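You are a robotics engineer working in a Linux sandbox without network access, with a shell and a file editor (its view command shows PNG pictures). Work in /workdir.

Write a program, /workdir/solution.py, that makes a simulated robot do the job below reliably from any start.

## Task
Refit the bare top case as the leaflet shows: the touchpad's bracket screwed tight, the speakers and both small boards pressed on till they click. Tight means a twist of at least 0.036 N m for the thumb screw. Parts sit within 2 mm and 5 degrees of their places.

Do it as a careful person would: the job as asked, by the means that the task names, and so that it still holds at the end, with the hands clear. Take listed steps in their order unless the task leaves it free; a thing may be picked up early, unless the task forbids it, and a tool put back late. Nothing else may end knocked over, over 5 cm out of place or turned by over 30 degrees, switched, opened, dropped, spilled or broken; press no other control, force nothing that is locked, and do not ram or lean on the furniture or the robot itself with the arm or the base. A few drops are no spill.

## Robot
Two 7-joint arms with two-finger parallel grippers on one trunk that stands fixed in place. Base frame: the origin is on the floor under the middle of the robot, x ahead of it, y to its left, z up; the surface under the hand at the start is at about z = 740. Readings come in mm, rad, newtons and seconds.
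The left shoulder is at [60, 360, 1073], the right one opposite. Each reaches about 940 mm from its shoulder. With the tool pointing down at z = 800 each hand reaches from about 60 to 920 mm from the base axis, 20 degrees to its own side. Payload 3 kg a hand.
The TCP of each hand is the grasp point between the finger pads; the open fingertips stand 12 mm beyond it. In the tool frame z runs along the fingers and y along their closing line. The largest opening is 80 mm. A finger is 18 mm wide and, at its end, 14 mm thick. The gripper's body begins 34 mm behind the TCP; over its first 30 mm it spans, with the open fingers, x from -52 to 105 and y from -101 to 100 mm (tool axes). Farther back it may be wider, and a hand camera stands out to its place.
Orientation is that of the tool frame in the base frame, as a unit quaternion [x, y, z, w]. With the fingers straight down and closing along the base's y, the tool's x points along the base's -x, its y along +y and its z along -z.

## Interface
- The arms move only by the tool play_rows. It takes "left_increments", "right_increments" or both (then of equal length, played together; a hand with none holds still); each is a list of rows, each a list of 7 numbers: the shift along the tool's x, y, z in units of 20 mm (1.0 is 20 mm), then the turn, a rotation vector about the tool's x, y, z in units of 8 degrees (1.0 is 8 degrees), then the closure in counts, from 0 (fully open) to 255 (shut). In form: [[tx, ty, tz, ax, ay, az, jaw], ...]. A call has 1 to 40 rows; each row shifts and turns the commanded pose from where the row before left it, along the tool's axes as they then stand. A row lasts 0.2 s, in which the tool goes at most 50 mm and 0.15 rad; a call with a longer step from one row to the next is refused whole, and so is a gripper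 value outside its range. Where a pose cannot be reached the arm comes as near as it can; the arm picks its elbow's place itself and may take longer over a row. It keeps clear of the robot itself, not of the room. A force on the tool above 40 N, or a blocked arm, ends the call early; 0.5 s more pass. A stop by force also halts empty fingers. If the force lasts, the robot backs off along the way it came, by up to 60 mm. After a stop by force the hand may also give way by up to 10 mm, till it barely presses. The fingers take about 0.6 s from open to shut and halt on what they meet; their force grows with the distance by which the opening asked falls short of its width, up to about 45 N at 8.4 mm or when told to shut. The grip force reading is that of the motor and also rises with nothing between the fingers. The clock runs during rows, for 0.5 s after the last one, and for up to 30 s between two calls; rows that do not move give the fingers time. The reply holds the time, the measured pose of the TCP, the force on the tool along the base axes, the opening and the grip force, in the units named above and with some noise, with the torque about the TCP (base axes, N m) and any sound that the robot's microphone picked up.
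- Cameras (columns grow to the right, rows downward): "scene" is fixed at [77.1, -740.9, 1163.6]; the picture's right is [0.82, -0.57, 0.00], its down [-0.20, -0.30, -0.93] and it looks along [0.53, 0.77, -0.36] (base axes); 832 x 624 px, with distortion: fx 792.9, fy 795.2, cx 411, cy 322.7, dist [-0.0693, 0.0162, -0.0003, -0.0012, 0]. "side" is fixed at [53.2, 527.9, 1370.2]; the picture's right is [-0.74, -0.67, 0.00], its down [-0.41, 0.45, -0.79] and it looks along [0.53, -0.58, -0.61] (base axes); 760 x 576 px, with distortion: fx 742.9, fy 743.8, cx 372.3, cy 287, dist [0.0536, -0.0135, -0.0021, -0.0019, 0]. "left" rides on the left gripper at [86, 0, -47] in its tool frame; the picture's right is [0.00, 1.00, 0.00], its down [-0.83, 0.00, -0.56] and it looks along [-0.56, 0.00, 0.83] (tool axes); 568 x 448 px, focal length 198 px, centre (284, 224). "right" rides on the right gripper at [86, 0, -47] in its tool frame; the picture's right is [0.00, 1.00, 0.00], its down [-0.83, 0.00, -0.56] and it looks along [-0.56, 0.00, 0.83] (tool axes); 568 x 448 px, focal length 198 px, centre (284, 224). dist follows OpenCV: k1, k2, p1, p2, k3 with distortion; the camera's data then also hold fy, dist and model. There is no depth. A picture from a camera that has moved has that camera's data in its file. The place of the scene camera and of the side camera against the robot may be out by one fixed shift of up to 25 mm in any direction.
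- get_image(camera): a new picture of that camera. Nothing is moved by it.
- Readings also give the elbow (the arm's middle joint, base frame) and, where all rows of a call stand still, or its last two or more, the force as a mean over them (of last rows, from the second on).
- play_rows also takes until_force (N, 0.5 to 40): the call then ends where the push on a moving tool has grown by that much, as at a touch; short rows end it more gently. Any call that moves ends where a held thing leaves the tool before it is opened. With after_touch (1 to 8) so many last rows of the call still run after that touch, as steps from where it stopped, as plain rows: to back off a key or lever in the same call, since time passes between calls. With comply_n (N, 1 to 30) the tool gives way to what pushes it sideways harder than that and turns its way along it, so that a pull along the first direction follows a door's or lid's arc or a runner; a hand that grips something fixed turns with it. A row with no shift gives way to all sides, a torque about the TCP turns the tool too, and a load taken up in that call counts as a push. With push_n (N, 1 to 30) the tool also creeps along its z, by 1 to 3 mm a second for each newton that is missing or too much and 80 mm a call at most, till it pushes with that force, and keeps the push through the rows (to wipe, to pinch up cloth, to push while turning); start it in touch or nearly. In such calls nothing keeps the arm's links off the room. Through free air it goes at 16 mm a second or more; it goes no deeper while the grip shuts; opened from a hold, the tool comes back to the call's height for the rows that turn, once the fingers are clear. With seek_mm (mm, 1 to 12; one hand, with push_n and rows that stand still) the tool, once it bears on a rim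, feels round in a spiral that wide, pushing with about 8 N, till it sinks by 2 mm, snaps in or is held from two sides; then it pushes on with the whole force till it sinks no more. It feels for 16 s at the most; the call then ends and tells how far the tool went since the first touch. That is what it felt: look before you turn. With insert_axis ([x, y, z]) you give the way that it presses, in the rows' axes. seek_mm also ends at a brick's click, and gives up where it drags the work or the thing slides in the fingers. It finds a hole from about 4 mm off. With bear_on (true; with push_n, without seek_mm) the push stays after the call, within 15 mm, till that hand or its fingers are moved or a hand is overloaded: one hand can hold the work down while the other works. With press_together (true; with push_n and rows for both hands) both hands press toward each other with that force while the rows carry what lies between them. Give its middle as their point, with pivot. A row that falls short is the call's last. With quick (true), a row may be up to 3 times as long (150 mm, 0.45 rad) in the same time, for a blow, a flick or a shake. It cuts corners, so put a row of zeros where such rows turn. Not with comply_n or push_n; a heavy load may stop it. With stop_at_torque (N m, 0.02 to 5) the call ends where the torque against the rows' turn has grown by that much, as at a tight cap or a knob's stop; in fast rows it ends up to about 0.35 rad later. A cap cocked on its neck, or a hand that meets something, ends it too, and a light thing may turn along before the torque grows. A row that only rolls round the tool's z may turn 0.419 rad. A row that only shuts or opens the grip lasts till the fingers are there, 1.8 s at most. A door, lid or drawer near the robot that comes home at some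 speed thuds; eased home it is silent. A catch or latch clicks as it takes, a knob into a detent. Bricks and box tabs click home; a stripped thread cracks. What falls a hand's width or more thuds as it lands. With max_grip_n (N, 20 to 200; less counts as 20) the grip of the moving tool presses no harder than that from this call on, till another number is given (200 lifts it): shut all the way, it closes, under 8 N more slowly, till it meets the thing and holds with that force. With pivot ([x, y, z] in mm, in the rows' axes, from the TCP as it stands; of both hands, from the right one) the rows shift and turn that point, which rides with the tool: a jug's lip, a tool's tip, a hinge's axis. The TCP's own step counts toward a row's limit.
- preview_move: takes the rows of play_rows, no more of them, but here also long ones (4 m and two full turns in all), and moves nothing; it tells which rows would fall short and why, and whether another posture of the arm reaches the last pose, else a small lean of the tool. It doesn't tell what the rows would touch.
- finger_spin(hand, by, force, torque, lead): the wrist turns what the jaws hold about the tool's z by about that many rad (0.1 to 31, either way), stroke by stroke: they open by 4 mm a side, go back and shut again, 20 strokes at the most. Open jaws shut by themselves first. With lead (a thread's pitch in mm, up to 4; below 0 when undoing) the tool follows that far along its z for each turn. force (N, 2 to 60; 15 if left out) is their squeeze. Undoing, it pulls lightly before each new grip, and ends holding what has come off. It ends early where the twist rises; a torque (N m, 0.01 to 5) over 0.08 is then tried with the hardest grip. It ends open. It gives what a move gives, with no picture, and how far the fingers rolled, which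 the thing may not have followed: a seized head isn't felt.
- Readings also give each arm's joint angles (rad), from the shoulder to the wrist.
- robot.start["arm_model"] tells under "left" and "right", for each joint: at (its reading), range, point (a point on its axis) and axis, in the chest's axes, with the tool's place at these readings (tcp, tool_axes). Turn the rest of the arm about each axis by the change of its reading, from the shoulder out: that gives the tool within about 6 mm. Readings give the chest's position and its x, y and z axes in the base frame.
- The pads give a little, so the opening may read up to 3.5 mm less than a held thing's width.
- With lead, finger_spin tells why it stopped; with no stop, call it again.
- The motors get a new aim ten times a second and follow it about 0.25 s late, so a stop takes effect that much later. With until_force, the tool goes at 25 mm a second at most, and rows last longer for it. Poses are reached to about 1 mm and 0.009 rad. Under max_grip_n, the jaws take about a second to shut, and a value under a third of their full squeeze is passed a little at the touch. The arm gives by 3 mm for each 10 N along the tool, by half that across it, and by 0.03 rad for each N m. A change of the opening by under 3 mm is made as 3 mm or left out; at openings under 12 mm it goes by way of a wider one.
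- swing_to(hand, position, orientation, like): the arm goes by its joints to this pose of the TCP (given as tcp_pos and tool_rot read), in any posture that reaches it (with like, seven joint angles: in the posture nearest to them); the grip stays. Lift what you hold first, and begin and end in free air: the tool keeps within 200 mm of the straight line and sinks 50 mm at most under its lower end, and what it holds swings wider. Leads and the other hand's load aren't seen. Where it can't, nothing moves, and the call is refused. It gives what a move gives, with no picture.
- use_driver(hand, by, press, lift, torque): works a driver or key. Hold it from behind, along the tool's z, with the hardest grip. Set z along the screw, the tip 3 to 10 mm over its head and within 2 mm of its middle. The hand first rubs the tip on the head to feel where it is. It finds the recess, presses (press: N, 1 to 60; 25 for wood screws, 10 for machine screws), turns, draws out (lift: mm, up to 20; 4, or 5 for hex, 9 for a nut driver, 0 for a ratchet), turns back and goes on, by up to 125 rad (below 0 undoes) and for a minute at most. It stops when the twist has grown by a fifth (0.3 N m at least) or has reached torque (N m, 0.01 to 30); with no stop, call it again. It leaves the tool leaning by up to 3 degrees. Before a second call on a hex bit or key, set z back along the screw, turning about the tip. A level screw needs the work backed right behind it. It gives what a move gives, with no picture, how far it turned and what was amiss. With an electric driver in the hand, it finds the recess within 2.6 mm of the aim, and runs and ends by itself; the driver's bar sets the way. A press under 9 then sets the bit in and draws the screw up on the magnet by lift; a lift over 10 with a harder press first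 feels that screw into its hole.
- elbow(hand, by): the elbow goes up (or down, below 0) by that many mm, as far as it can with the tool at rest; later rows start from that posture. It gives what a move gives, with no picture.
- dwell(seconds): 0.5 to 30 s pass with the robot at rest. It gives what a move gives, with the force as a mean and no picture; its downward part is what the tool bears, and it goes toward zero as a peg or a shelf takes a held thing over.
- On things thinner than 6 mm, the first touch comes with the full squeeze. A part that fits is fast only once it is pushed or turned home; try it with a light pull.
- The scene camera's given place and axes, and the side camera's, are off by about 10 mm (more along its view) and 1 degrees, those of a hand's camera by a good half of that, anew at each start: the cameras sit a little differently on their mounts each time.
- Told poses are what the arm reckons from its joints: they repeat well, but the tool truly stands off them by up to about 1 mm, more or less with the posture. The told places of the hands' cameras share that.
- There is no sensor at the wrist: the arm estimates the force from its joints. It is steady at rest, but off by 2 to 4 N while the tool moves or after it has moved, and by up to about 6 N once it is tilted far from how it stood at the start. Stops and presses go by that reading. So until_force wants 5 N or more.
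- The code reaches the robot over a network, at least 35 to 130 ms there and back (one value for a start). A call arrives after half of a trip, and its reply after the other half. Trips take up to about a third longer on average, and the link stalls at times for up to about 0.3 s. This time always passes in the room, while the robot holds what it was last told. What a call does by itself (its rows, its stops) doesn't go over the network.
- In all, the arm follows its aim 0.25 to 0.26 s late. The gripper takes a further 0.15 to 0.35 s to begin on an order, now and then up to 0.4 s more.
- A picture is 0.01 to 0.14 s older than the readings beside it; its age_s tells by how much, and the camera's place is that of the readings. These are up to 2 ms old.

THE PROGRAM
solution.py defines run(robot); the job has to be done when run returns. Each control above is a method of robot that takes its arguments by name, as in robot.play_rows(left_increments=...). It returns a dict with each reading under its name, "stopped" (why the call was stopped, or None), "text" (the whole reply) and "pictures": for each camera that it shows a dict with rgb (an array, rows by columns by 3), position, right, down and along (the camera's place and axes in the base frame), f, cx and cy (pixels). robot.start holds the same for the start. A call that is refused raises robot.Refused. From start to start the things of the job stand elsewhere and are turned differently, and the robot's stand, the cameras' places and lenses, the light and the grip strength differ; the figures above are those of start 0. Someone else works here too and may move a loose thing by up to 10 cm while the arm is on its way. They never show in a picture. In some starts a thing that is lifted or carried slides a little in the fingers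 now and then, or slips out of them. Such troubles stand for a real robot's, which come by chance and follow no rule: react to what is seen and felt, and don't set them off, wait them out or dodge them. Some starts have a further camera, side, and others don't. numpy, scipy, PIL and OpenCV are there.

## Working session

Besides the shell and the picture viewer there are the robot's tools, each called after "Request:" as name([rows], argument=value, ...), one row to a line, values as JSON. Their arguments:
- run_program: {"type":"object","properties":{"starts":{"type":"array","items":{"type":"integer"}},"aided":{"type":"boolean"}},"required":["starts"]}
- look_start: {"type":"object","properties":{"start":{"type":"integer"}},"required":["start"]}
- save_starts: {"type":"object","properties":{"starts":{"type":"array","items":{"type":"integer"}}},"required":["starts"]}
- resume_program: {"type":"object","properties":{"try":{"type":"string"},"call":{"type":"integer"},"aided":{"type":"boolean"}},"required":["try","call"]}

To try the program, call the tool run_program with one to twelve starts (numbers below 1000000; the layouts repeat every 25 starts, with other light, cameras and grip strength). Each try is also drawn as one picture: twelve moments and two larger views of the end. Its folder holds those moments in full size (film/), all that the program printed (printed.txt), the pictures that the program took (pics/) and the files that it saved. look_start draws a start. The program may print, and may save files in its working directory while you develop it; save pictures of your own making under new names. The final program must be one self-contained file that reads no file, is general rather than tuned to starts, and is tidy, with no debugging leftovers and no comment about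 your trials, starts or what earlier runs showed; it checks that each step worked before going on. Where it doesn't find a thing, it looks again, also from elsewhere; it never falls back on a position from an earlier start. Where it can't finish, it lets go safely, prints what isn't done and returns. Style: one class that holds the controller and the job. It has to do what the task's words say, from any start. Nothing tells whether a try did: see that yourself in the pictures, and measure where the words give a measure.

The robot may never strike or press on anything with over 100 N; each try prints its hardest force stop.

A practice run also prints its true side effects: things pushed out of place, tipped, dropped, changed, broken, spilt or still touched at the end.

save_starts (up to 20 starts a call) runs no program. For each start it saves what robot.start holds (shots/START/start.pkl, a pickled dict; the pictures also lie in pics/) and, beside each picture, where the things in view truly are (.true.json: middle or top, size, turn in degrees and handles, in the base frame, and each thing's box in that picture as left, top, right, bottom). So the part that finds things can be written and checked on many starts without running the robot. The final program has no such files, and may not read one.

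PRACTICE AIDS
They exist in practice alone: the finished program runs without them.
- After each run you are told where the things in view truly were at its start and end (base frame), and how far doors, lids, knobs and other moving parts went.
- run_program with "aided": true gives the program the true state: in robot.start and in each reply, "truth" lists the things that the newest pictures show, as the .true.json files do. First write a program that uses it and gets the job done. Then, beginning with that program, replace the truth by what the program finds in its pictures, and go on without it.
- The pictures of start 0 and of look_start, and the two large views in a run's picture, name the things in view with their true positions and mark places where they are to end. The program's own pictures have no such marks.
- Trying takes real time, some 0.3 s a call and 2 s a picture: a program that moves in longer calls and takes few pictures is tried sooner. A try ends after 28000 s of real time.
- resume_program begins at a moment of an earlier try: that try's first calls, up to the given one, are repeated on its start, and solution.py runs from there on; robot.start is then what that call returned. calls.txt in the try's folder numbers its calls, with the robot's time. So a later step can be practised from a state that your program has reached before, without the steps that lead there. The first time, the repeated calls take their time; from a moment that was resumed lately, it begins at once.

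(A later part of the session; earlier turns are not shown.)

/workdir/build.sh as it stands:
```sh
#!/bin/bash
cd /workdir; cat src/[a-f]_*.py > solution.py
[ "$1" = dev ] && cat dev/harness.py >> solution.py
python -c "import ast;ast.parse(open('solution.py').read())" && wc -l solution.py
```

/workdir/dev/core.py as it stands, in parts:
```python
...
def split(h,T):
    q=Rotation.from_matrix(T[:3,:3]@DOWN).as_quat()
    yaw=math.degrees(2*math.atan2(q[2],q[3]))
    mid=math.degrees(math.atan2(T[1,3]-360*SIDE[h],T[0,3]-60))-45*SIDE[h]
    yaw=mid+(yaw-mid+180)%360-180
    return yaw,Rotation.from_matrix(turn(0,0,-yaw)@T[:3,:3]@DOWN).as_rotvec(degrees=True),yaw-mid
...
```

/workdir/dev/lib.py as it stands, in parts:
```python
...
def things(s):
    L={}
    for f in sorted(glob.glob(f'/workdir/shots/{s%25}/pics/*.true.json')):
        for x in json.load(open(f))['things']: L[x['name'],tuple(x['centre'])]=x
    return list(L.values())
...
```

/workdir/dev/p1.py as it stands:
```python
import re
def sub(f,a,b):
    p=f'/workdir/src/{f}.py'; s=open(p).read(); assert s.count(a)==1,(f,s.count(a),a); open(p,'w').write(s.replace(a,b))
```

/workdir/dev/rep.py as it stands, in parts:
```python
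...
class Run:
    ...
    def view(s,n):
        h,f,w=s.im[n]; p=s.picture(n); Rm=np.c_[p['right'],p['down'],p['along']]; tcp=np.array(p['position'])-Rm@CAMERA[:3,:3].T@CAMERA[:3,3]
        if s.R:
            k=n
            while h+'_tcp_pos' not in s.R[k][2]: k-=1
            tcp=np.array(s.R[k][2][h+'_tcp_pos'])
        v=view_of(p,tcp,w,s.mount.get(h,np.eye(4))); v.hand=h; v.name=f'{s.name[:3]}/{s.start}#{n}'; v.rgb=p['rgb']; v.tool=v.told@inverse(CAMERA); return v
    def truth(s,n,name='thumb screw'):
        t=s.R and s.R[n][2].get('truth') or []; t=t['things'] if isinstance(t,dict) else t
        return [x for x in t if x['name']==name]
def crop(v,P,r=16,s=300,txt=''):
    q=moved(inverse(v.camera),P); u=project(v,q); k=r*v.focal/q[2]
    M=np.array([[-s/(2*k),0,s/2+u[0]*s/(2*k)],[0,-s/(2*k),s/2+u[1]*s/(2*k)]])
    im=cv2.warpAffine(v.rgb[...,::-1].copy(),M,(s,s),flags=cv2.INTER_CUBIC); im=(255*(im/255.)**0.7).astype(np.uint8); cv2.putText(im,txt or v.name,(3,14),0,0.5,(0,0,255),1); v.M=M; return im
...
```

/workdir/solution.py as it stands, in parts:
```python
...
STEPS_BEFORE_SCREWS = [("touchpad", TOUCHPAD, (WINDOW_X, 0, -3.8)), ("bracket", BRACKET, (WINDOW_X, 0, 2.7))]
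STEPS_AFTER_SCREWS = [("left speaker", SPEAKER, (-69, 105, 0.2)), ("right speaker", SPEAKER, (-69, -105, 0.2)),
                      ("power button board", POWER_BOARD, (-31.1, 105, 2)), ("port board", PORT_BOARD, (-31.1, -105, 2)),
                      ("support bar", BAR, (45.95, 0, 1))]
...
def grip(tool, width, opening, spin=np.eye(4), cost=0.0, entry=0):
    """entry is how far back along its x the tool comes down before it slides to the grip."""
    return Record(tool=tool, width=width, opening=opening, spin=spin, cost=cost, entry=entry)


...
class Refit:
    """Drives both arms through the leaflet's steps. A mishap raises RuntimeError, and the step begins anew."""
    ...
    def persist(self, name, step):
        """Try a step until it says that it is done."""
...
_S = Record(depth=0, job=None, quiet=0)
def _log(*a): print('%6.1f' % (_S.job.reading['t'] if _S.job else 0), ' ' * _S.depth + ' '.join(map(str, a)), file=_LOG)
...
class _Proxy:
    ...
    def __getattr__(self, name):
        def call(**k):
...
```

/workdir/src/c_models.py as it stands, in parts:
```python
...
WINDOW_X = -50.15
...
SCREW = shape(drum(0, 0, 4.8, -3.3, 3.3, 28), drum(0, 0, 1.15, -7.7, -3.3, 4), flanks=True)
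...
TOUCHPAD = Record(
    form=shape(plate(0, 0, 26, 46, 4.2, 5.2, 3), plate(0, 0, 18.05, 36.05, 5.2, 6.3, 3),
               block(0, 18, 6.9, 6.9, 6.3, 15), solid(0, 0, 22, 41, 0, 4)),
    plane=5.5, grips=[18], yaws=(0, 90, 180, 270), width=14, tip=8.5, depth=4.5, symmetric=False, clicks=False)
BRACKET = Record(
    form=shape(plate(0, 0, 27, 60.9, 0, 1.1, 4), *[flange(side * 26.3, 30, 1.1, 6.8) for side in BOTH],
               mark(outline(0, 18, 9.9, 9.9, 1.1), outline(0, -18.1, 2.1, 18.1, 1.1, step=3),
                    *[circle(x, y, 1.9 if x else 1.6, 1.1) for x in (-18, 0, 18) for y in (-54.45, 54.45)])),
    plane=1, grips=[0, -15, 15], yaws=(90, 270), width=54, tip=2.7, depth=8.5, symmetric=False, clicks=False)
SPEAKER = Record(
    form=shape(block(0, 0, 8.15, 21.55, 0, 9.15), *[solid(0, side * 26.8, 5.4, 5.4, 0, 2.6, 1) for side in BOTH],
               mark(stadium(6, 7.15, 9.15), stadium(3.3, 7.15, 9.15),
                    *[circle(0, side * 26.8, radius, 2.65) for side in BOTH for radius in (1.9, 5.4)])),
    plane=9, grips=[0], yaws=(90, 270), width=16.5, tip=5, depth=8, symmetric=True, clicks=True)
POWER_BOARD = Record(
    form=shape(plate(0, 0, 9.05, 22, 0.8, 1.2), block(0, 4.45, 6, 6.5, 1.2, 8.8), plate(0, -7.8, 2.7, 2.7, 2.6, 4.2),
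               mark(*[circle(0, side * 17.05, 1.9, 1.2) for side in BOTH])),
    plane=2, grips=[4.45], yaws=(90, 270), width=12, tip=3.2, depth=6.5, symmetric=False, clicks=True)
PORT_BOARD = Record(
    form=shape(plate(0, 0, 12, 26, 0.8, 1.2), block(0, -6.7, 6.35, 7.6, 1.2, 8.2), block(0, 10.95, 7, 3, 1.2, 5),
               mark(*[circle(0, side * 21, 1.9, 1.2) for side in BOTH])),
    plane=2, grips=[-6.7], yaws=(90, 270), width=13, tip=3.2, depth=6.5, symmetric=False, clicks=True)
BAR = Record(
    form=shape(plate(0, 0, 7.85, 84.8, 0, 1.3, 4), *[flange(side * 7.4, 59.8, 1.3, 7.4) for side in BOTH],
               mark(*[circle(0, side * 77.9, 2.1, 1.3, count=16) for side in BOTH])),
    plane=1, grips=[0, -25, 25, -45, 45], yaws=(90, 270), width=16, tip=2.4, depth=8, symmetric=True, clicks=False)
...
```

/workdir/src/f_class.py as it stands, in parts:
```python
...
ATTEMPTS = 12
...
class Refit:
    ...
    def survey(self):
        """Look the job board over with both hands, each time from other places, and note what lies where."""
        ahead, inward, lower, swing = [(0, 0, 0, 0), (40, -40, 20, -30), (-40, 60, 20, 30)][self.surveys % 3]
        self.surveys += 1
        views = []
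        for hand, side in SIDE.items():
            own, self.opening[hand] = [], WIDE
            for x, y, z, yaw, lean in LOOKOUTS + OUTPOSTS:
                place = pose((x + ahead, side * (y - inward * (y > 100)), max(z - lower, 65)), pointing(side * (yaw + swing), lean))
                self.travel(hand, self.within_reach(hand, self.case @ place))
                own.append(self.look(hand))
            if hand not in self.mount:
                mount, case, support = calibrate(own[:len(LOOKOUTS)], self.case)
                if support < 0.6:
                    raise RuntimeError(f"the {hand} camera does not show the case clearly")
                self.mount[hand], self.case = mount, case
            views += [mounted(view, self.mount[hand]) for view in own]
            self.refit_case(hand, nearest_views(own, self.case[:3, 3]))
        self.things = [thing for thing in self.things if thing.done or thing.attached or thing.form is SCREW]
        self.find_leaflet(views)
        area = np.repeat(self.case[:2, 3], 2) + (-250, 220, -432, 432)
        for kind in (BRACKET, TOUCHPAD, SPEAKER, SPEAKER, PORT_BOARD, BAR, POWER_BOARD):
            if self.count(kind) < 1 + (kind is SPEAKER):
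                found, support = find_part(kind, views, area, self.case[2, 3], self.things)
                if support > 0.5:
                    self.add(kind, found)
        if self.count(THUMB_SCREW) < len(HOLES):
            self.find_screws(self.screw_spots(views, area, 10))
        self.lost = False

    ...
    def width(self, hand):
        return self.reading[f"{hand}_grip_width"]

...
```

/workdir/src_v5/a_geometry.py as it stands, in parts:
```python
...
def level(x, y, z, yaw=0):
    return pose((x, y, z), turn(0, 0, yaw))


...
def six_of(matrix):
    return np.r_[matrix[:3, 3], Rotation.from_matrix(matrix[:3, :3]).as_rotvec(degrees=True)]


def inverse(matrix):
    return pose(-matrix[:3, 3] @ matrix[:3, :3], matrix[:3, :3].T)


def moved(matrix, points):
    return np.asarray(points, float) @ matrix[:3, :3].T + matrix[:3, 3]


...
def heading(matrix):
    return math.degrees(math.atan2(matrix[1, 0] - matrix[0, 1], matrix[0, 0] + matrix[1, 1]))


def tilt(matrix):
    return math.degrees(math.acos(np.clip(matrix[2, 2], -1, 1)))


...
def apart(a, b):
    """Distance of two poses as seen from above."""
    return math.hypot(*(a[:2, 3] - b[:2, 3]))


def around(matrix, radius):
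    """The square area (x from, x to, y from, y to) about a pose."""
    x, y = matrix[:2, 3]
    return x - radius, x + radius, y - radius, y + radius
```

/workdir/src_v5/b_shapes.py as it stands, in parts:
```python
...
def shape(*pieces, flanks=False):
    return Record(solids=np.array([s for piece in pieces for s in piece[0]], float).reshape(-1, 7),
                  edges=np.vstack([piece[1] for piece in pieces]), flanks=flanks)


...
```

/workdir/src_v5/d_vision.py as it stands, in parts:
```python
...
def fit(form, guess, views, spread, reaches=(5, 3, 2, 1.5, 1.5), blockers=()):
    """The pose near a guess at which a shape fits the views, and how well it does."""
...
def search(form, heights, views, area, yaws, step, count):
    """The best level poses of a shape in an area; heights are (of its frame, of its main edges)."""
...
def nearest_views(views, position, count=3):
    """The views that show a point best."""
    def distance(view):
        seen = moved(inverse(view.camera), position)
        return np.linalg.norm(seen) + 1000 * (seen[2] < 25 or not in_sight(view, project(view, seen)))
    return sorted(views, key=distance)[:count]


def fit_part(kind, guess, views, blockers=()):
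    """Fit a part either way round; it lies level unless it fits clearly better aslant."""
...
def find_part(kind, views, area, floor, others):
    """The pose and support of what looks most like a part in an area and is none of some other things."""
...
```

```bash
cd /workdir/dev && python - <<'EOF'
from p1 import sub
sub('d_vision','''    """The pose and support of what looks most like a part in an area and is none of some other things."""
    yaws = np.arange(-90, 90 if kind.symmetric else 270, 230 / kind.form.edges[:, 1].max())
    ranked, best = [], (None, 0)
''','''    """The pose and support of what looks most like a part in an area. Those that click look alike, so known ones are left out."""
    yaws = np.arange(-90, 90 if kind.symmetric else 270, 230 / kind.form.edges[:, 1].max())
    alike, ranked, best = [other for other in others if kind.clicks and other.kind.clicks], [], (None, 0)
''')
sub('d_vision','''        ranked += enumerate(guess for guess in guesses
                            if all(apart(guess, other.pose) > 16 for other in others if other.form is not SCREW))
''','''        ranked += enumerate(guess for guess in guesses if all(apart(guess, other.pose) > 16 for other in alike))
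''')
sub('c_models','THUMB_SCREW = Record(form=SCREW, depth=2)','THUMB_SCREW = Record(form=SCREW, depth=2, clicks=False)')
sub('f_class','''self.held and self.held.form is not SCREW and self.held.kind.clicks and''','''self.held and self.held.kind.clicks and''')
sub('f_class','''        return 0.75 * grasp.width - 1 < self.width(hand) < grasp.width + 2.5''','''        return max(0.75 * grasp.width - 1, grasp.width - 4.5) < self.width(hand) < grasp.width + 2.5''')
EOF
cd .. && ./build.sh dev && cd dev && cat lib.py | head -20; grep -h "max_grip_n=200" ../runs/02[0134]*/log.txt | awk '{for(i=1;i<=NF;i++) if($i=="w") print $(i+1)}' | sort -n | awk '{k=int($1); c[k]++} END{for(k in c) print k, c[k]}' | sort -n | tr '\n' ';'
cat > t47.py <<'EOF'
from rep import *
names={id(k):n for n,k in dict(br=BRACKET,tp=TOUCHPAD,sp=SPEAKER,po=PORT_BOARD,bar=BAR,pw=POWER_BOARD).items()}
for run in sys.argv[1:]:
    R=Run(run); case=R.case['right']; t0=time.time()
    ims=[n for n in R.im if n>2][:22]; views=[R.view(n) for n in ims]
    area=np.repeat(case[:2,3],2)+(-250,220,-432,432); things=[]; o=[]
    logged=[re.search(r'-> \[<(\S+) (\S+) .*> ([\d.]+)\]',l).groups() for l in R.lines if 'find_part' in l][:7]
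    for kind,lg in zip((BRACKET, TOUCHPAD, SPEAKER, SPEAKER, PORT_BOARD, BAR, POWER_BOARD),logged):
        f,s=find_part(kind,views,area,case[2,3],things); things.append(Record(kind=kind,form=kind.form,pose=f))
        p=(inverse(case)@f)[:2,3]; d=np.hypot(p[0]-float(lg[0]),p[1]-float(lg[1]))
        o.append('%s %.2f/%s%s'%(names[id(kind)],s,lg[2],'' if d<3 else ' DIFF%s'%p.round()))
    print(run,' '.join(o),round(time.time()-t0),flush=True)
EOF
ls ../runs | grep -E "^02[34]" | OMP_NUM_THREADS=1 timeout 560 xargs -P2 -n12 python t47.py
```

```text
1629 solution.py
import pickle,glob,json,sys,time,os
for f in ('a_geometry','b_shapes','c_models','d_vision','e_grips','f_class'): exec(open(f'/workdir/src/{f}.py').read())
np.set_printoptions(suppress=True,linewidth=200,precision=2)
def load(f,mount=np.eye(4)):
    d=pickle.load(open(f,'rb')); h=list(d['pictures'])[0]; p=d['pictures'][h]
    v=view_of(p,d['told'][:3,3],d['width'],d.get('mount',mount)); v.hand=h; v.name=f.split('/')[-1][:-4]; v.rgb=p['rgb']; v.truth=d.get('truth'); return v
def things(s):
    L={}
    for f in sorted(glob.glob(f'/workdir/shots/{s%25}/pics/*.true.json')):
        for x in json.load(open(f))['things']: L[x['name'],tuple(x['centre'])]=x
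    return list(L.values())
def casec(s):
    b=[x for x in things(s) if x['name']=='steel bracket'][0]['centre']; return level(b[0]+45,b[1]-250,752.)
def overlay(v,form,T,s=4,m=12,blockers=(),txt=''):
    P,u,n=visible(v,form,inverse(v.camera)@T,blockers)
    if len(u)<3: return np.zeros((0,0,3),np.uint8)
    a=np.clip(u.min(0)-m,0,[567,447]).astype(int); b=np.clip(u.max(0)+m,0,[567,447]).astype(int)
    if s<0: s=max(1,min(8,int(-s/max(b-a))))
    im=cv2.resize(v.rgb[a[1]:b[1],a[0]:b[0],::-1],None,fx=s,fy=s,interpolation=cv2.INTER_CUBIC)
    for q in u-a: cv2.circle(im,(int(round((q[0]+.5)*s-.5)),int(round((q[1]+.5)*s-.5))),1,(0,255,255),-1)
10 32;11 56;12 24;13 39;14 33;15 88;16 23;52 22;53 26;023_start250 br 0.87/0.89 tp 0.87/0.87 sp 0.84/0.86 DIFF[-135.  301.] sp 0.84/0.84 DIFF[-135.  201.] po 0.83/0.80 bar 0.65/0.62 pw 0.77/0.78 43
024_start259 br 0.86/0.87 tp 0.87/0.88 sp 0.89/0.88 sp 0.82/0.83 po 0.88/0.87 bar 0.68/0.65 pw 0.82/0.84 43
024_start276 br 0.84/0.84 tp 0.70/0.82 sp 0.86/0.89 sp 0.84/0.83 po 0.89/0.87 bar 0.70/0.71 pw 0.81/0.81 45
023_start252 br 0.71/0.69 tp 0.55/0.50 sp 0.73/0.72 sp 0.69/0.71 po 0.84/0.82 bar 0.61/0.69 pw 0.75/0.75 61
024_start279 br 0.68/0.88 tp 0.77/0.91 sp 0.71/0.88 sp 0.66/0.85 po 0.86/0.92 bar 0.80/0.76 pw 0.81/0.81 56
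023_start253 br 0.82/0.83 tp 0.81/0.81 sp 0.85/0.84 sp 0.81/0.81 po 0.85/0.85 bar 0.69/0.72 pw 0.80/0.82 50
024_start283 br 0.86/0.85 tp 0.84/0.84 sp 0.86/0.86 sp 0.83/0.82 po 0.87/0.87 bar 0.63/0.68 pw 0.80/0.78 48
023_start255 br 0.86/0.81 tp 0.92/0.89 sp 0.83/0.82 sp 0.82/0.81 po 0.87/0.89 bar 0.76/0.76 pw 0.79/0.80 45
024_start285 br 0.87/0.87 tp 0.64/0.71 sp 0.86/0.87 sp 0.81/0.82 po 0.84/0.90 bar 0.77/0.66 pw 0.79/0.84 55
023_start256 br 0.87/0.85 tp 0.83/0.84 sp 0.83/0.81 sp 0.81/0.81 po 0.79/0.81 bar 0.71/0.61 pw 0.70/0.72 52
024_start286 br 0.78/0.77 tp 0.75/0.66 sp 0.84/0.85 sp 0.79/0.81 po 0.77/0.83 bar 0.71/0.69 pw 0.76/0.81 41
023_start257 br 0.83/0.87 tp 0.86/0.91 sp 0.85/0.86 DIFF[-134.  198.] sp 0.84/0.86 DIFF[-133.  298.] po 0.81/0.82 bar 0.65/0.64 pw 0.73/0.75 45
023_start259 br 0.89/0.89 tp 0.89/0.89 sp 0.88/0.87 sp 0.83/0.83 po 0.88/0.86 bar 0.71/0.70 pw 0.84/0.85 42
024_start290 br 0.85/0.86 tp 0.68/0.83 sp 0.82/0.84 sp 0.81/0.82 po 0.86/0.83 bar 0.69/0.63 pw 0.81/0.73 56
023_start262 br 0.86/0.85 tp 0.84/0.84 sp 0.83/0.81 sp 0.82/0.79 po 0.82/0.83 bar 0.70/0.75 pw 0.76/0.76 41
024_start291 br 0.86/0.86 tp 0.86/0.90 sp 0.77/0.72 sp 0.69/0.65 po 0.89/0.86 bar 0.81/0.85 pw 0.82/0.83 48
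023_start263 br 0.84/0.85 tp 0.93/0.92 sp 0.82/0.82 sp 0.81/0.81 po 0.81/0.85 bar 0.74/0.74 pw 0.75/0.78 42
024_start293 br 0.83/0.83 tp 0.83/0.87 sp 0.77/0.77 sp 0.76/0.77 po 0.79/0.76 bar 0.69/0.66 DIFF[-250.  409.] pw 0.70/0.71 54
023_start264 br 0.89/0.89 tp 0.78/0.85 sp 0.85/0.85 sp 0.83/0.84 po 0.81/0.84 bar 0.68/0.66 pw 0.81/0.81 46
024_start294 br 0.87/0.87 tp 0.94/0.94 sp 0.83/0.84 sp 0.82/0.83 po 0.82/0.83 bar 0.81/0.83 pw 0.80/0.81 40
023_start267 br 0.87/0.87 tp 0.66/0.66 sp 0.83/0.84 sp 0.82/0.84 po 0.69/0.72 bar 0.64/0.61 pw 0.65/0.67 70
```

```bash
cd /workdir/dev && cat > t48.py <<'EOF'
from rep import *
exec(open('/workdir/src/d_vision.py').read())
ENDS=Record(**vars(BAR.form)); e=ENDS.edges; ENDS.edges=e[np.abs(e[:,4])<0.7]
for run in sys.argv[1:]:
    R=Run(run); case=R.case['right']; t0=time.time()
    ims=[n for n in R.im if n>2][:22]; views=[R.view(n) for n in ims]
    area=np.repeat(case[:2,3],2)+(-250,220,-432,432); kind=BAR; fits=[]
    yaws = np.arange(-90, 90, 230 / kind.form.edges[:, 1].max())
    for lift in (-3,.5,4,8):
        for g in search(kind.form,(case[2,3]+lift,1),views,area,yaws,1.5,25): fits.append(fit_part(kind,g,views))
    fits.sort(key=lambda f:-f[1]); seen=[]; o=[]
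    for f,s in fits:
        if all(apart(f,x)>20 for x in seen):
            seen.append(f); T=inverse(case)@f; s2=fit(ENDS,f,nearest_views(views,f[:3,3]),[.1]*6,(1.5,))[1]
            o.append('(%.0f %.0f %.0f y%.0f t%.0f) %.2f/%.2f'%(*T[:3,3],heading(T),tilt(T),s,s2))
        if len(o)==3: break
    print(run[4:],' '.join(o),flush=True)
EOF
ls ../runs | grep -E "^02[34]" | OMP_NUM_THREADS=1 timeout 560 xargs -P2 -n12 python t48.py
```

```text
start250 (-105 -275 2 y2 t0) 0.65/0.74 (-104 -303 2 y2 t0) 0.48/0.16 (10 136 2 y-90 t14) 0.48/0.50
start259 (-105 -275 3 y2 t0) 0.68/0.67 (-105 -303 2 y2 t0) 0.53/0.22 (10 -139 6 y-90 t0) 0.49/0.40
start276 (-105 -275 3 y2 t0) 0.70/0.69 (-104 -303 2 y2 t0) 0.55/0.25 (17 -135 -3 y-90 t0) 0.48/0.38
start252 (-105 -275 4 y2 t0) 0.61/0.71 (-103 -303 4 y2 t0) 0.50/0.24 (91 84 -8 y0 t22) 0.48/0.32
start253 (-104 -275 4 y2 t0) 0.69/0.70 (-103 -303 4 y2 t0) 0.54/0.15 (-15 -136 -4 y-90 t0) 0.46/0.33
start279 (-105 -275 4 y2 t5) 0.80/0.77 (173 -99 5 y-7 t0) 0.52/0.32 (80 -68 1 y9 t25) 0.48/0.29
start255 (-105 -275 4 y2 t0) 0.76/0.84 (-105 -303 2 y2 t0) 0.57/0.18 (14 136 2 y-90 t0) 0.50/0.37
start283 (-105 -275 3 y2 t0) 0.63/0.72 (186 -199 -0 y-2 t13) 0.52/0.26 (-104 -303 3 y2 t0) 0.52/0.17
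start256 (-105 -275 4 y2 t6) 0.71/0.63 (-104 -299 4 y2 t6) 0.55/0.17 (-15 -135 0 y-90 t18) 0.46/0.41
start285 (-105 -275 4 y2 t4) 0.77/0.85 (-104 -303 3 y2 t0) 0.53/0.23 (-15 -136 4 y-90 t15) 0.47/0.42
start257 (-105 -275 3 y2 t0) 0.65/0.68 (-104 -303 3 y2 t0) 0.50/0.16 (11 134 4 y-90 t0) 0.48/0.39
start286 (-105 -275 3 y2 t0) 0.71/0.66 (-104 -303 3 y2 t0) 0.54/0.17 (104 -21 -1 y-1 t12) 0.49/0.26
start259 (-105 -275 3 y2 t0) 0.71/0.62 (-104 -303 3 y2 t0) 0.57/0.22 (211 -98 1 y5 t0) 0.55/0.46
start290 (-105 -275 3 y2 t3) 0.69/0.80 (17 -136 -5 y-90 t0) 0.46/0.17 (90 -65 -3 y-0 t12) 0.44/0.33
start262 (-105 -275 3 y2 t0) 0.70/0.75 (-104 -303 3 y2 t0) 0.52/0.23 (12 134 -2 y-90 t0) 0.48/0.40
start291 (-104 -275 4 y2 t4) 0.81/0.79 (14 137 2 y-90 t18) 0.50/0.39 (84 -73 -1 y6 t23) 0.50/0.21
start263 (-105 -275 4 y2 t5) 0.74/0.73 (17 133 -4 y-90 t0) 0.49/0.34 (-105 -303 3 y2 t0) 0.48/0.17
start293 (-104 -275 4 y2 t0) 0.68/0.66 (-103 -303 4 y2 t0) 0.53/0.20 (11 -135 1 y90 t15) 0.48/0.39
start264 (-105 -275 3 y2 t0) 0.68/0.72 (86 -64 -3 y-1 t25) 0.61/0.36 (-104 -303 2 y2 t0) 0.53/0.18
start294 (-105 -275 5 y2 t4) 0.81/0.73 (87 67 -3 y-3 t22) 0.54/0.25 (86 -70 -3 y2 t20) 0.50/0.14
start267 (-105 -275 2 y2 t0) 0.64/0.60 (-104 -304 2 y2 t0) 0.51/0.17 (17 134 -2 y-90 t0) 0.48/0.30
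start296 (-105 -275 3 y2 t5) 0.76/0.84 (-105 -304 1 y2 t0) 0.56/0.19 (15 -135 -1 y-90 t0) 0.46/0.43
start270 (-105 -275 3 y2 t2) 0.68/0.72 (14 -134 -0 y-90 t23) 0.51/0.39 (79 69 2 y-1 t8) 0.50/0.33
start297 (-106 -275 3 y2 t0) 0.57/0.70 (170 -75 -3 y-2 t0) 0.46/0.09 (-103 -303 4 y2 t0) 0.46/0.18
```

```bash
cd /workdir/dev && cat > t49.py <<'EOF'
from rep import *
K=dict(bracket=BRACKET,touchpad=TOUCHPAD,speaker=SPEAKER,port=PORT_BOARD,bar=BAR,power=POWER_BOARD)
def ends(k): E=Record(**vars(k.form)); E.edges=E.edges[np.abs(E.edges[:,4])<0.7]; return E
for run in sys.argv[1:]:
    R=Run(run); im=[]; kind=None
    for l in R.lines:
        if m:=re.search(r'#(\d+) image',l): im.append(int(m[1]))
        if m:=re.search(r'recognise (\w+)<',l): kind=m[1]
        if (m:=re.search(r'recognise -> <(\S+) (\S+) (\S+) y(\S+) t(\S+)>',l)) and kind in K and float(m[5])<3:
            views=[R.view(n) for n in im[-2:]]; k=K[kind]; g=R.case[views[0].hand]@level(*map(float,m.groups()[:4]))
            f,s=fit_part(k,g,views); e=fit(ends(k),f,views,[.1]*6,[1.5])[1]
            print(kind,run,im[-1],'%.2f %.2f %.2f'%(s,e,(s+e)/2),flush=True)
EOF
ls ../runs | grep -E "^02[0134]" | OMP_NUM_THREADS=1 timeout 560 xargs -P2 -n24 python t49.py > t49.out; python - <<'EOF'
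import numpy as np, collections
D=collections.defaultdict(list)
for l in open('/workdir/dev/t49.out'):
    a=l.split(); D[a[0]].append((*map(float,a[3:]),a[1],a[2]))
for k,v in D.items():
    A=np.array([x[:3] for x in v]); print(k,len(v),'s',np.percentile(A[:,0],[0,5,50]).round(2),'e',np.percentile(A[:,1],[0,5,50]).round(2),'mean',np.percentile(A[:,2],[0,5,50]).round(2),sorted(v,key=lambda x:x[2])[:2])
EOF
```

```text
touchpad 70 s [0.55 0.65 0.78] e [0.43 0.52 0.75] mean [0.49 0.59 0.76] [(0.55, 0.43, 0.49, '021_start247', '143'), (0.55, 0.51, 0.53, '024_start279', '101')]
bracket 95 s [0.48 0.58 0.7 ] e [0.45 0.48 0.69] mean [0.51 0.54 0.7 ] [(0.48, 0.54, 0.51, '024_start279', '130'), (0.58, 0.45, 0.51, '021_start247', '194')]
speaker 203 s [0.25 0.62 0.8 ] e [0.31 0.46 0.79] mean [0.29 0.54 0.8 ] [(0.27, 0.31, 0.29, '020_start204', '494'), (0.28, 0.31, 0.29, '020_start204', '510')]
power 96 s [0.62 0.68 0.78] e [0.53 0.63 0.78] mean [0.6  0.68 0.78] [(0.66, 0.53, 0.6, '020_start200', '460'), (0.68, 0.53, 0.61, '024_start283', '515')]
port 91 s [0.62 0.65 0.76] e [0.52 0.57 0.73] mean [0.58 0.62 0.74] [(0.63, 0.52, 0.58, '021_start235', '846'), (0.62, 0.59, 0.6, '023_start252', '444')]
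bar 82 s [0.55 0.61 0.71] e [0.37 0.39 0.63] mean [0.47 0.53 0.68] [(0.55, 0.39, 0.47, '020_start200', '541'), (0.64, 0.37, 0.5, '023_start252', '526')]
```

```bash
cd /workdir/dev && cat > t50.py <<'EOF'
import re,glob,collections,numpy as np
D=collections.defaultdict(list); rej=[]
for f in sorted(glob.glob('/workdir/runs/0[12]*/log.txt')):
    run=f.split('/')[-2]
    if int(run[:3])<16: continue
    L=open(f).read().split('\n')
    for i,l in enumerate(L):
        if (m:=re.search(r'recognise (\w+)<(\S+) (\S+) (\S+)',l)) and m[1]!='screw':
            S=[]
            for x in L[i+1:i+3]:
                if n:=re.search(r'(fit|find)_part .* -> \[<(\S+) (\S+) (\S+) y(\S+) t(\S+)> ([\d.]+)\]',x): S.append((float(n[7]),np.hypot(float(n[2])-float(m[2]),float(n[3])-float(m[3])),n[2],n[3]))
            if not S: continue
            b=max(S); seat=abs(float(m[3]))<110 and -75<float(m[2])<50
            if b[0]<0.58: rej.append((run,m[1],m[2],m[3],'%.2f d%.0f'%b[:2]))
            if b[1]<4: D[m[1],seat].append(b[0])
for k,v in sorted(D.items()): print(k,len(v),np.percentile(v,[0,2,10,50]).round(2))
for r in rej: print(*r)
EOF
python t50.py
```

```text
('bar', False) 61 [0.57 0.59 0.63 0.72]
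('bar', True) 61 [0.64 0.64 0.67 0.73]
('bracket', False) 72 [0.63 0.65 0.72 0.78]
('bracket', True) 70 [0.61 0.63 0.65 0.73]
('port', False) 73 [0.64 0.65 0.69 0.79]
('port', True) 60 [0.61 0.66 0.7  0.78]
('power', False) 78 [0.65 0.68 0.72 0.79]
('power', True) 61 [0.72 0.74 0.77 0.82]
('speaker', False) 151 [0.65 0.68 0.73 0.8 ]
('speaker', True) 128 [0.71 0.74 0.77 0.83]
('touchpad', False) 102 [0.67 0.69 0.75 0.81]
('touchpad', True) 79 [0.68 0.71 0.75 0.83]
020_start203 bar 90.0 -268.2 0.53 d131
020_start210 bar -104.6 -275.3 0.57 d1
021_start249 power 6.1 32.8 0.47 d76
023_start252 bar 46.8 -0.2 0.55 d137
024_start297 bracket -115.5 39.2 0.42 d154
```

```bash
cd /workdir/dev && python - <<'EOF'
from p1 import sub
sub('d_vision','''    """Fit a part either way round; it lies level unless it fits clearly better aslant."""
''','''    """Fit a part either way round; it lies level unless it fits clearly better aslant.

    Any straight rim matches a part's long edges, so its ends have to show as well.
    """
''')
sub('d_vision','''    return flat if flat[1] > support - 0.07 else (aslant, support)
''','''    found, support = flat if flat[1] > support - 0.07 else (aslant, support)
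    ends = shape((kind.form.solids, kind.form.edges[np.abs(kind.form.edges[:, 4]) < 0.7]))
    return found, min(support, fit(ends, found, views, [0.1] * 6, [1.5], blockers)[1] + 0.22)
''')
sub('f_class','''        """Try a step until it says that it is done."""
        for _ in range(ATTEMPTS):
            try:
''','''        """Try a step until it says that it is done; if that takes long, look the board over anew."""
        for attempt in range(ATTEMPTS):
            self.lost |= attempt % 5 == 4
            try:
''')
sub('f_class','ATTEMPTS = 12','ATTEMPTS = 14')
EOF
cd .. && ./build.sh dev && cd dev && (echo 024_start293 023_start252 024_start297 023_start267 | OMP_NUM_THREADS=1 xargs -P2 -n2 python t47.py); cat > t51.py <<'EOF'
from rep import *
R=Run('024_start297'); case=R.case['left']; tp=Record(kind=TOUCHPAD,form=TOUCHPAD.form,pose=case@level(WINDOW_X,0,-3.8))
for views,area in (([R.view(n) for n in (136,138)],around(case@level(-115,39,0),130)),([R.view(n) for n in R.im if 139<n<186],np.repeat(case[:2,3],2)+(-250,220,-432,432))):
    f,s=find_part(BRACKET,views,area,case[2,3],[tp]); print(len(views),six_of(inverse(case)@f),s)
EOF
python t51.py
```

```text
1635 solution.py
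024_start293 br 0.83/0.83 tp 0.83/0.87 sp 0.77/0.77 sp 0.76/0.77 po 0.79/0.76 bar 0.68/0.66 pw 0.70/0.71 53
024_start297 br 0.73/0.74 tp 0.66/0.75 sp 0.85/0.84 sp 0.82/0.79 po 0.80/0.80 bar 0.57/0.57 DIFF[-106. -275.] pw 0.69/0.70 63
023_start252 br 0.71/0.69 tp 0.55/0.50 sp 0.73/0.72 sp 0.69/0.71 po 0.84/0.82 bar 0.61/0.69 pw 0.75/0.75 64
023_start267 br 0.87/0.87 tp 0.66/0.66 sp 0.83/0.84 sp 0.82/0.84 po 0.69/0.72 bar 0.64/0.61 pw 0.65/0.67 70
2 [-50.23  -0.28   3.34   0.04  -0.05   0.39] 0.6457546939212806
22 [-50.02  -0.08   2.94   0.05  -0.04   0.17] 0.6218230677905097
```

```bash
cd /workdir/dev && cat > e11.py <<'EOF'

import random as _rnd
class _Drop(_Proxy):
    """practice only: lets the load go on the way, to exercise the recovery"""
    left = 0
    def play_rows(self, **k):
        J = _S.job; h = J.held; call = _Proxy.__getattr__(self, 'play_rows'); key = h and h.hand + '_increments'
        if h and key in k and len(k) == 1 and self.left > 0 and not h.attached and len(k[key]) > 3 and k[key][0][6] == 255 and self.rng.random() < 0.8:
            self.left -= 1
            rows = [list(r) for r in k[key][:min(34, self.rng.randint(2, len(k[key]) + 1))]]
            o = round(255 * (1 - (h.grip.width + 4) / 80))
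            for r in rows[-2:]: r[6] = o
            rows += [[0] * 6 + [o]] * 2 + [[0] * 6 + [255]] * 4
            _log('DROP'); r = dict(call(**{key: rows})); r['stopped'] = 'left the tool'; return r
        return call(**k)

def run(robot):
    P = _Drop(robot); _S.job = J = Refit(P); P.rng = _rnd.Random(int(sum(robot.start['pictures']['left']['position']) * 10 + robot.start['pictures']['left']['rgb'][:9, :9].sum()))
    J.persist("ready", J.get_ready); bad = []
    for name, kind, seat in STEPS_BEFORE_SCREWS + STEPS_AFTER_SCREWS:
        P.left = 2
        if not J.persist(name, partial(J.install, kind, level(*seat))):
            bad.append(name)
            if not kind.clicks: break
    P.left = 0
    J.persist("clear", J.retire)
    print('FAILED' if bad else 'ok', *bad, 't', J.reading['t'])
EOF
cd .. && ./build.sh dev && cat dev/e11.py >> solution.py
```

```text
1635 solution.py
```

Request:
run_program(starts=[3,7,12,13,16,22], aided=true)

```text
start 3: the program ran to its end; ended at 609 s after 390 calls; force stops 0; side effects: none; picture: runs/025_start3/film.png
truly, at the start (base frame, mm): touchpad middle [700.0, 194.0, 760.0], turned 36.0 degrees; steel bracket middle [580.0, 270.0, 760.0], turned -93.0 degrees; keyboard support bar middle [520.0, -255.0, 760.0], turned -88.0 degrees; thumb screw middle [746.0, -308.0, 754.0], turned -145.0 degrees; thumb screw middle [714.0, -331.0, 754.0], turned -128.0 degrees; thumb screw middle [457.0, -92.0, 754.0], turned 86.0 degrees; thumb screw middle [653.0, -326.0, 754.0], turned -4.0 degrees; speaker middle [490.0, 220.0, 761.0], turned -82.0 degrees; speaker middle [490.0, 320.0, 761.0], turned -96.0 degrees; power button board middle [615.0, -195.0, 761.0], turned -90.0 degrees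; port board middle [615.0, -285.0, 760.0], turned -90.0 degrees; blue job board middle [590.0, 20.0, 766.0], turned -90.0 degrees; data lead middle [627.0, -550.0, 743.0]; bare top case middle [625.0, 20.0, 754.0], turned -90.0 degrees; data plug middle [761.0, -521.0, 745.0], turned -90.0 degrees; data plug middle [761.0, -579.0, 745.0], turned -90.0 degrees
truly, at the end (base frame, mm): touchpad middle [575.0, 20.0, 756.0], turned -90.0 degrees; steel bracket middle [575.0, 20.0, 759.0], turned -90.0 degrees; keyboard support bar middle [672.0, 21.0, 757.0], turned -90.0 degrees; thumb screw middle [746.0, -308.0, 754.0], turned -145.0 degrees; thumb screw middle [714.0, -331.0, 754.0], turned -128.0 degrees; thumb screw middle [457.0, -92.0, 754.0], turned 86.0 degrees; thumb screw middle [653.0, -326.0, 754.0], turned -4.0 degrees; speaker middle [556.0, 125.0, 757.0], turned -90.0 degrees; speaker middle [556.0, -85.0, 757.0], turned -90.0 degrees; power button board middle [594.0, 125.0, 758.0], turned -90.0 degrees; port board middle [594.0, -85.0, 758.0], turned -90.0 degrees; data lead middle [627.0, -550.0, 743.0]; power lead middle [627.0, -675.0, 743.0]; test drive middle [715.0, 510.0, 794.0], turned -90.0 degrees
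touchpad: it has slipped out of the fingers
bracket: it has slipped out of the fingers
left speaker: it has slipped out of the fingers
left speaker: it has slipped out of the fingers
power button board: it has slipped out of the fingers
support bar: it has slipped out of the fingers
support bar: it has slipped out of the fingers
ok t 609.2

start 7: the program ran to its end; ended at 643 s after 395 calls; force stops 0; side effects: none; picture: runs/025_start7/film.png
truly, at the start (base frame, mm): touchpad middle [700.0, 338.0, 762.0], turned -52.0 degrees; steel bracket middle [580.0, 370.0, 760.0], turned -93.0 degrees; keyboard support bar middle [520.0, -155.0, 760.0], turned -88.0 degrees; thumb screw middle [469.0, 11.0, 754.0], turned -62.0 degrees; thumb screw middle [422.0, -148.0, 754.0], turned 21.0 degrees; thumb screw middle [555.0, 5.0, 758.0], turned -40.0 degrees; thumb screw middle [738.0, -173.0, 754.0], turned 30.0 degrees; speaker middle [490.0, 320.0, 761.0], turned -82.0 degrees; speaker middle [490.0, 420.0, 761.0], turned -96.0 degrees; power button board middle [615.0, -95.0, 760.0], turned -90.0 degrees; port board middle [615.0, -185.0, 760.0], turned -90.0 degrees; blue job board middle [590.0, 120.0, 766.0], turned -90.0 degrees; bare top case middle [625.0, 120.0, 754.0], turned -90.0 degrees; data lead middle [627.0, -450.0, 743.0]; data plug middle [761.0, -421.0, 745.0], turned -90.0 degrees; data plug middle [761.0, -479.0, 745.0], turned -90.0 degrees
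truly, at the end (base frame, mm): touchpad middle [575.0, 121.0, 756.0], turned -90.0 degrees; steel bracket middle [575.0, 120.0, 759.0], turned -90.0 degrees; keyboard support bar middle [670.0, 121.0, 757.0], turned -90.0 degrees; thumb screw middle [469.0, 11.0, 754.0], turned -62.0 degrees; thumb screw middle [422.0, -148.0, 754.0], turned 21.0 degrees; thumb screw middle [497.0, 45.0, 754.0], turned 28.0 degrees; thumb screw middle [738.0, -173.0, 754.0], turned 30.0 degrees; speaker middle [556.0, 15.0, 757.0], turned -90.0 degrees; speaker middle [556.0, 225.0, 757.0], turned -90.0 degrees; power button board middle [594.0, 225.0, 758.0], turned -90.0 degrees; port board middle [594.0, 15.0, 758.0], turned -90.0 degrees; data lead middle [627.0, -450.0, 743.0]; power lead middle [626.0, -575.0, 743.0]; test drive middle [715.0, 610.0, 794.0], turned -90.0 degrees
touchpad: it has slipped out of the fingers
bracket: it has slipped out of the fingers
bracket: it has slipped out of the fingers
right speaker: it has slipped out of the fingers
right speaker: it has slipped out of the fingers
power button board: it has slipped out of the fingers
power button board: it has slipped out of the fingers
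power button board: it has slipped out of the fingers
support bar: it has slipped out of the fingers
support bar: it has slipped out of the fingers
ok t 643.2

start 12: the program ran to its end; ended at 1556 s after 900 calls; force stops 0; side effects: none; picture: runs/025_start12/film.png
truly, at the start (base frame, mm): touchpad middle [788.0, 155.0, 756.0], turned 107.0 degrees; steel bracket middle [630.0, 220.0, 760.0], turned -93.0 degrees; keyboard support bar middle [570.0, -305.0, 760.0], turned -88.0 degrees; thumb screw middle [593.0, -143.0, 758.0], turned -4.0 degrees; thumb screw middle [786.0, -211.0, 754.0], turned 151.0 degrees; thumb screw middle [682.0, -23.0, 759.0], turned -168.0 degrees; thumb screw middle [626.0, -395.0, 754.0], turned 177.0 degrees; speaker middle [540.0, 170.0, 761.0], turned -82.0 degrees; speaker middle [540.0, 270.0, 761.0], turned -96.0 degrees; power button board middle [665.0, -245.0, 760.0], turned -90.0 degrees; port board middle [665.0, -335.0, 760.0], turned -90.0 degrees; blue job board middle [640.0, -30.0, 766.0], turned -90.0 degrees; data lead middle [677.0, -600.0, 743.0]; bare top case middle [675.0, -30.0, 754.0], turned -90.0 degrees; data plug middle [811.0, -571.0, 745.0], turned -90.0 degrees; top case leaflet middle [965.0, -138.0, 873.0], turned -82.0 degrees
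truly, at the end (base frame, mm): touchpad middle [625.0, -29.0, 756.0], turned -90.0 degrees; steel bracket middle [625.0, -30.0, 759.0], turned -90.0 degrees; keyboard support bar middle [590.0, -272.0, 756.0], turned -88.0 degrees; thumb screw middle [554.0, -56.0, 753.0], turned 16.0 degrees; thumb screw middle [786.0, -211.0, 754.0], turned 151.0 degrees; thumb screw middle [682.0, -22.0, 759.0], turned -168.0 degrees; thumb screw middle [626.0, -395.0, 754.0], turned 177.0 degrees; speaker middle [606.0, -134.0, 757.0], turned -90.0 degrees; speaker middle [606.0, 76.0, 757.0], turned -90.0 degrees; power button board middle [644.0, 76.0, 758.0], turned -90.0 degrees; port board middle [644.0, -134.0, 758.0], turned -90.0 degrees; data lead middle [677.0, -600.0, 743.0]
bracket: it has slipped out of the fingers
right speaker: it has slipped out of the fingers
right speaker: it has slipped out of the fingers
power button board: it has slipped out of the fingers
support bar: it has slipped out of the fingers
support bar: it is not where it was seen
support bar: it is not in sight
support bar: it is not where it was seen
support bar: it is not where it was seen
support bar: the left arm has not arrived
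support bar: it is not where it was seen
support bar: it is not where it was seen
support bar: it is not in sight
support bar: it is not where it was seen
support bar: it is not where it was seen
support bar: it is not where it was seen
support bar: it is not where it was seen
support bar: it is not where it was seen
FAILED support bar t 1556.2

start 13: the program ran to its end; ended at 2064 s after 1108 calls; force stops 0; side effects: none; picture: runs/025_start13/film.png
truly, at the start (base frame, mm): touchpad middle [740.0, 189.0, 755.0], turned -64.0 degrees; steel bracket middle [580.0, 220.0, 760.0], turned -93.0 degrees; keyboard support bar middle [520.0, -305.0, 760.0], turned -88.0 degrees; thumb screw middle [473.0, -127.0, 754.0], turned 141.0 degrees; thumb screw middle [651.0, -416.0, 754.0], turned -167.0 degrees; thumb screw middle [480.0, -95.0, 754.0], turned -169.0 degrees; thumb screw middle [460.0, -344.0, 754.0], turned -25.0 degrees; speaker middle [490.0, 170.0, 761.0], turned -82.0 degrees; speaker middle [490.0, 270.0, 761.0], turned -96.0 degrees; power button board middle [615.0, -245.0, 760.0], turned -90.0 degrees; port board middle [615.0, -335.0, 760.0], turned -90.0 degrees; bare top case middle [625.0, -30.0, 754.0], turned -90.0 degrees; blue job board middle [590.0, -30.0, 766.0], turned -90.0 degrees; top case leaflet middle [914.0, -47.0, 873.0], turned -94.0 degrees; data lead middle [627.0, -600.0, 743.0]; test drive middle [715.0, 460.0, 794.0], turned -90.0 degrees
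truly, at the end (base frame, mm): touchpad middle [576.0, -30.0, 756.0], turned -90.0 degrees; steel bracket middle [575.0, -30.0, 759.0], turned -90.0 degrees; keyboard support bar middle [671.0, -30.0, 757.0], turned -90.0 degrees; thumb screw middle [473.0, -127.0, 754.0], turned 141.0 degrees; thumb screw middle [651.0, -416.0, 754.0], turned -167.0 degrees; thumb screw middle [480.0, -95.0, 754.0], turned -169.0 degrees; thumb screw middle [460.0, -344.0, 754.0], turned -25.0 degrees; speaker middle [543.0, -133.0, 761.0], turned -91.0 degrees; speaker middle [556.0, 76.0, 757.0], turned -90.0 degrees; power button board middle [594.0, 75.0, 758.0], turned -90.0 degrees; port board middle [594.0, -135.0, 758.0], turned -90.0 degrees; data lead middle [627.0, -600.0, 743.0]; test drive middle [715.0, 460.0, 794.0], turned -90.0 degrees; power lead middle [627.0, -725.0, 743.0]; graphics card middle [733.0, 515.0, 775.0], turned 0.0 degrees
touchpad: it has slipped out of the fingers
touchpad: it has slipped out of the fingers
touchpad: it has slipped out of the fingers
bracket: it has slipped out of the fingers
bracket: it has slipped out of the fingers
right speaker: it has slipped out of the fingers
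right speaker: it is not where it was seen
right speaker: it is not in sight
right speaker: it is not in sight
right speaker: it is not in sight
right speaker: it is not in sight
right speaker: it is not in sight
right speaker: it is not in sight
right speaker: it is not in sight
right speaker: it is not in sight
right speaker: it is not in sight
right speaker: it is not in sight
right speaker: it is not in sight
right speaker: it is not in sight
port board: it has slipped out of the fingers
support bar: it has slipped out of the fingers
support bar: it has slipped out of the fingers
support bar: it does not sit in its place
support bar: it is not where it was seen
FAILED right speaker t 2064.2

start 16: the program ran to its end; ended at 1696 s after 893 calls; force stops 0; side effects: none; picture: runs/025_start16/film.png
truly, at the start (base frame, mm): touchpad middle [834.0, 375.0, 757.0], turned -143.0 degrees; steel bracket middle [730.0, 320.0, 760.0], turned -93.0 degrees; keyboard support bar middle [670.0, -205.0, 760.0], turned -88.0 degrees; thumb screw middle [920.0, -223.0, 746.0], turned 45.0 degrees; thumb screw middle [600.0, -61.0, 754.0], turned -118.0 degrees; thumb screw middle [861.0, -104.0, 754.0], turned 111.0 degrees; thumb screw middle [643.0, 7.0, 754.0], turned -117.0 degrees; speaker middle [640.0, 270.0, 761.0], turned -82.0 degrees; speaker middle [640.0, 370.0, 761.0], turned -96.0 degrees; power button board middle [765.0, -145.0, 760.0], turned -90.0 degrees; port board middle [765.0, -235.0, 760.0], turned -90.0 degrees; blue job board middle [740.0, 70.0, 766.0], turned -90.0 degrees
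truly, at the end (base frame, mm): touchpad middle [725.0, 70.0, 756.0], turned -90.0 degrees; steel bracket middle [724.0, 70.0, 759.0], turned -90.0 degrees; keyboard support bar middle [820.0, 71.0, 757.0], turned -90.0 degrees; thumb screw middle [920.0, -223.0, 746.0], turned 45.0 degrees; thumb screw middle [598.0, -130.0, 753.0], turned -113.0 degrees; thumb screw middle [861.0, -104.0, 754.0], turned 111.0 degrees; thumb screw middle [643.0, 7.0, 754.0], turned -117.0 degrees; speaker middle [706.0, 176.0, 757.0], turned -90.0 degrees; speaker middle [660.0, 23.0, 756.0], turned -83.0 degrees; power button board middle [744.0, 176.0, 758.0], turned -90.0 degrees; port board middle [744.0, -34.0, 758.0], turned -90.0 degrees
left speaker: it has slipped out of the fingers
left speaker: it has slipped out of the fingers
right speaker: it has slipped out of the fingers
right speaker: it is not where it was seen
right speaker: it is not in sight
right speaker: it lies out of reach
right speaker: it is not in sight
right speaker: it is not in sight
right speaker: it is not in sight
right speaker: it is not in sight
right speaker: it is not in sight
right speaker: it is not in sight
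right speaker: it is not in sight
right speaker: the right arm has not arrived
right speaker: it is not in sight
right speaker: it is not in sight
power button board: it has slipped out of the fingers
power button board: it has slipped out of the fingers
port board: it has slipped out of the fingers
support bar: it has slipped out of the fingers
FAILED right speaker t 1696.4

start 22: the program ran to its end; ended at 1842 s after 1043 calls; force stops 0; side effects: none; picture: runs/025_start22/film.png
truly, at the start (base frame, mm): touchpad middle [826.0, 38.0, 762.0], turned -140.0 degrees; steel bracket middle [680.0, 270.0, 760.0], turned -93.0 degrees; keyboard support bar middle [620.0, -255.0, 760.0], turned -88.0 degrees; thumb screw middle [581.0, -128.0, 754.0], turned 66.0 degrees; thumb screw middle [579.0, -15.0, 754.0], turned 19.0 degrees; thumb screw middle [548.0, -323.0, 754.0], turned -73.0 degrees; thumb screw middle [692.0, -147.0, 754.0], turned 44.0 degrees; speaker middle [590.0, 220.0, 761.0], turned -82.0 degrees; speaker middle [590.0, 320.0, 761.0], turned -96.0 degrees; power button board middle [715.0, -195.0, 761.0], turned -90.0 degrees; port board middle [715.0, -285.0, 760.0], turned -90.0 degrees; blue job board middle [690.0, 20.0, 766.0], turned -90.0 degrees; bare top case middle [725.0, 20.0, 754.0], turned -90.0 degrees
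truly, at the end (base frame, mm): touchpad middle [675.0, 20.0, 756.0], turned -90.0 degrees; steel bracket middle [676.0, 19.0, 759.0], turned -90.0 degrees; keyboard support bar middle [771.0, 20.0, 757.0], turned -90.0 degrees; thumb screw middle [581.0, -128.0, 754.0], turned 66.0 degrees; thumb screw middle [573.0, -12.0, 753.0], turned 65.0 degrees; thumb screw middle [548.0, -323.0, 754.0], turned -73.0 degrees; thumb screw middle [693.0, -147.0, 754.0], turned 44.0 degrees; speaker middle [657.0, -85.0, 757.0], turned -90.0 degrees; speaker middle [640.0, 131.0, 761.0], turned -90.0 degrees; power button board middle [694.0, 125.0, 758.0], turned -90.0 degrees; port board middle [695.0, -85.0, 758.0], turned -90.0 degrees
touchpad: it has slipped out of the fingers
bracket: it has slipped out of the fingers
bracket: it has slipped out of the fingers
left speaker: it has slipped out of the fingers
left speaker: it has slipped out of the fingers
left speaker: it is not where it was seen
left speaker: it does not go down onto its seat
left speaker: it does not go down onto its seat
left speaker: it does not go down onto its seat
left speaker: it does not go down onto its seat
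left speaker: it does not go down onto its seat
left speaker: it does not go down onto its seat
left speaker: it does not go down onto its seat
left speaker: it does not go down onto its seat
left speaker: it does not go down onto its seat
left speaker: it does not go down onto its seat
left speaker: it does not go down onto its seat
right speaker: it has slipped out of the fingers
right speaker: no grip reaches the part
right speaker: no grip reaches the part
right speaker: no grip reaches the part
right speaker: it has slipped out of the fingers
port board: it has slipped out of the fingers
port board: it is not where it was seen
port board: it has slipped out of the fingers
support bar: it has slipped out of the fingers
support bar: it has slipped out of the fingers
FAILED left speaker t 1841.5
```

```bash
cd /workdir/dev && cat > t52.py <<'EOF'
from rep import *
ims=[]
for run,name,nth in (('025_start12','keyboard support bar',0),('025_start13','speaker',0),('025_start16','speaker',0),('025_start22','speaker',0)):
    R=Run(run); i=[k for k,l in enumerate(R.lines) if 'not where it was seen' in l][nth]
    ns=[int(m[1]) for l in R.lines[:i] if (m:=re.search(r'#(\d+) image',l))][-2:]
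    T=R.truth(ns[-1],name); case=R.case['left']
    for t in T: print(run,ns,{k:t[k] for k in t if k not in('box','name')},moved(inverse(case),t['centre']).round())
    t=max(T,key=lambda t:t.get('tilt',0))
    for n in ns: ims.append(crop(R.view(n),np.array(t['centre'],float),90 if 'bar' in name else 45,320))
cv2.imwrite('o.png',np.vstack([np.hstack(ims[:4]),np.hstack(ims[4:])]))
EOF
python t52.py
```

```text
Traceback (most recent call last):
  File "/workdir/dev/t52.py", line 8, in <module>
    t=max(T,key=lambda t:t.get('tilt',0))
ValueError: max() iterable argument is empty
```

View /workdir/dev/o.png

```text
The path /workdir/dev/o.png does not exist. Please provide a valid path.
```

```bash
cd /workdir/dev && python - <<'EOF'
from rep import *
R=Run('025_start13'); print(len(R.R)); 
for n in list(R.im)[40:43]:
    r=R.R[n][2]; print(n,R.R[n][0],list(r)[:30]); t=r.get('truth'); print(str(t)[:600])
EOF
```

```text
0Traceback (most recent call last):
  File "<stdin>", line 4, in <module>
IndexError: list index out of range
```

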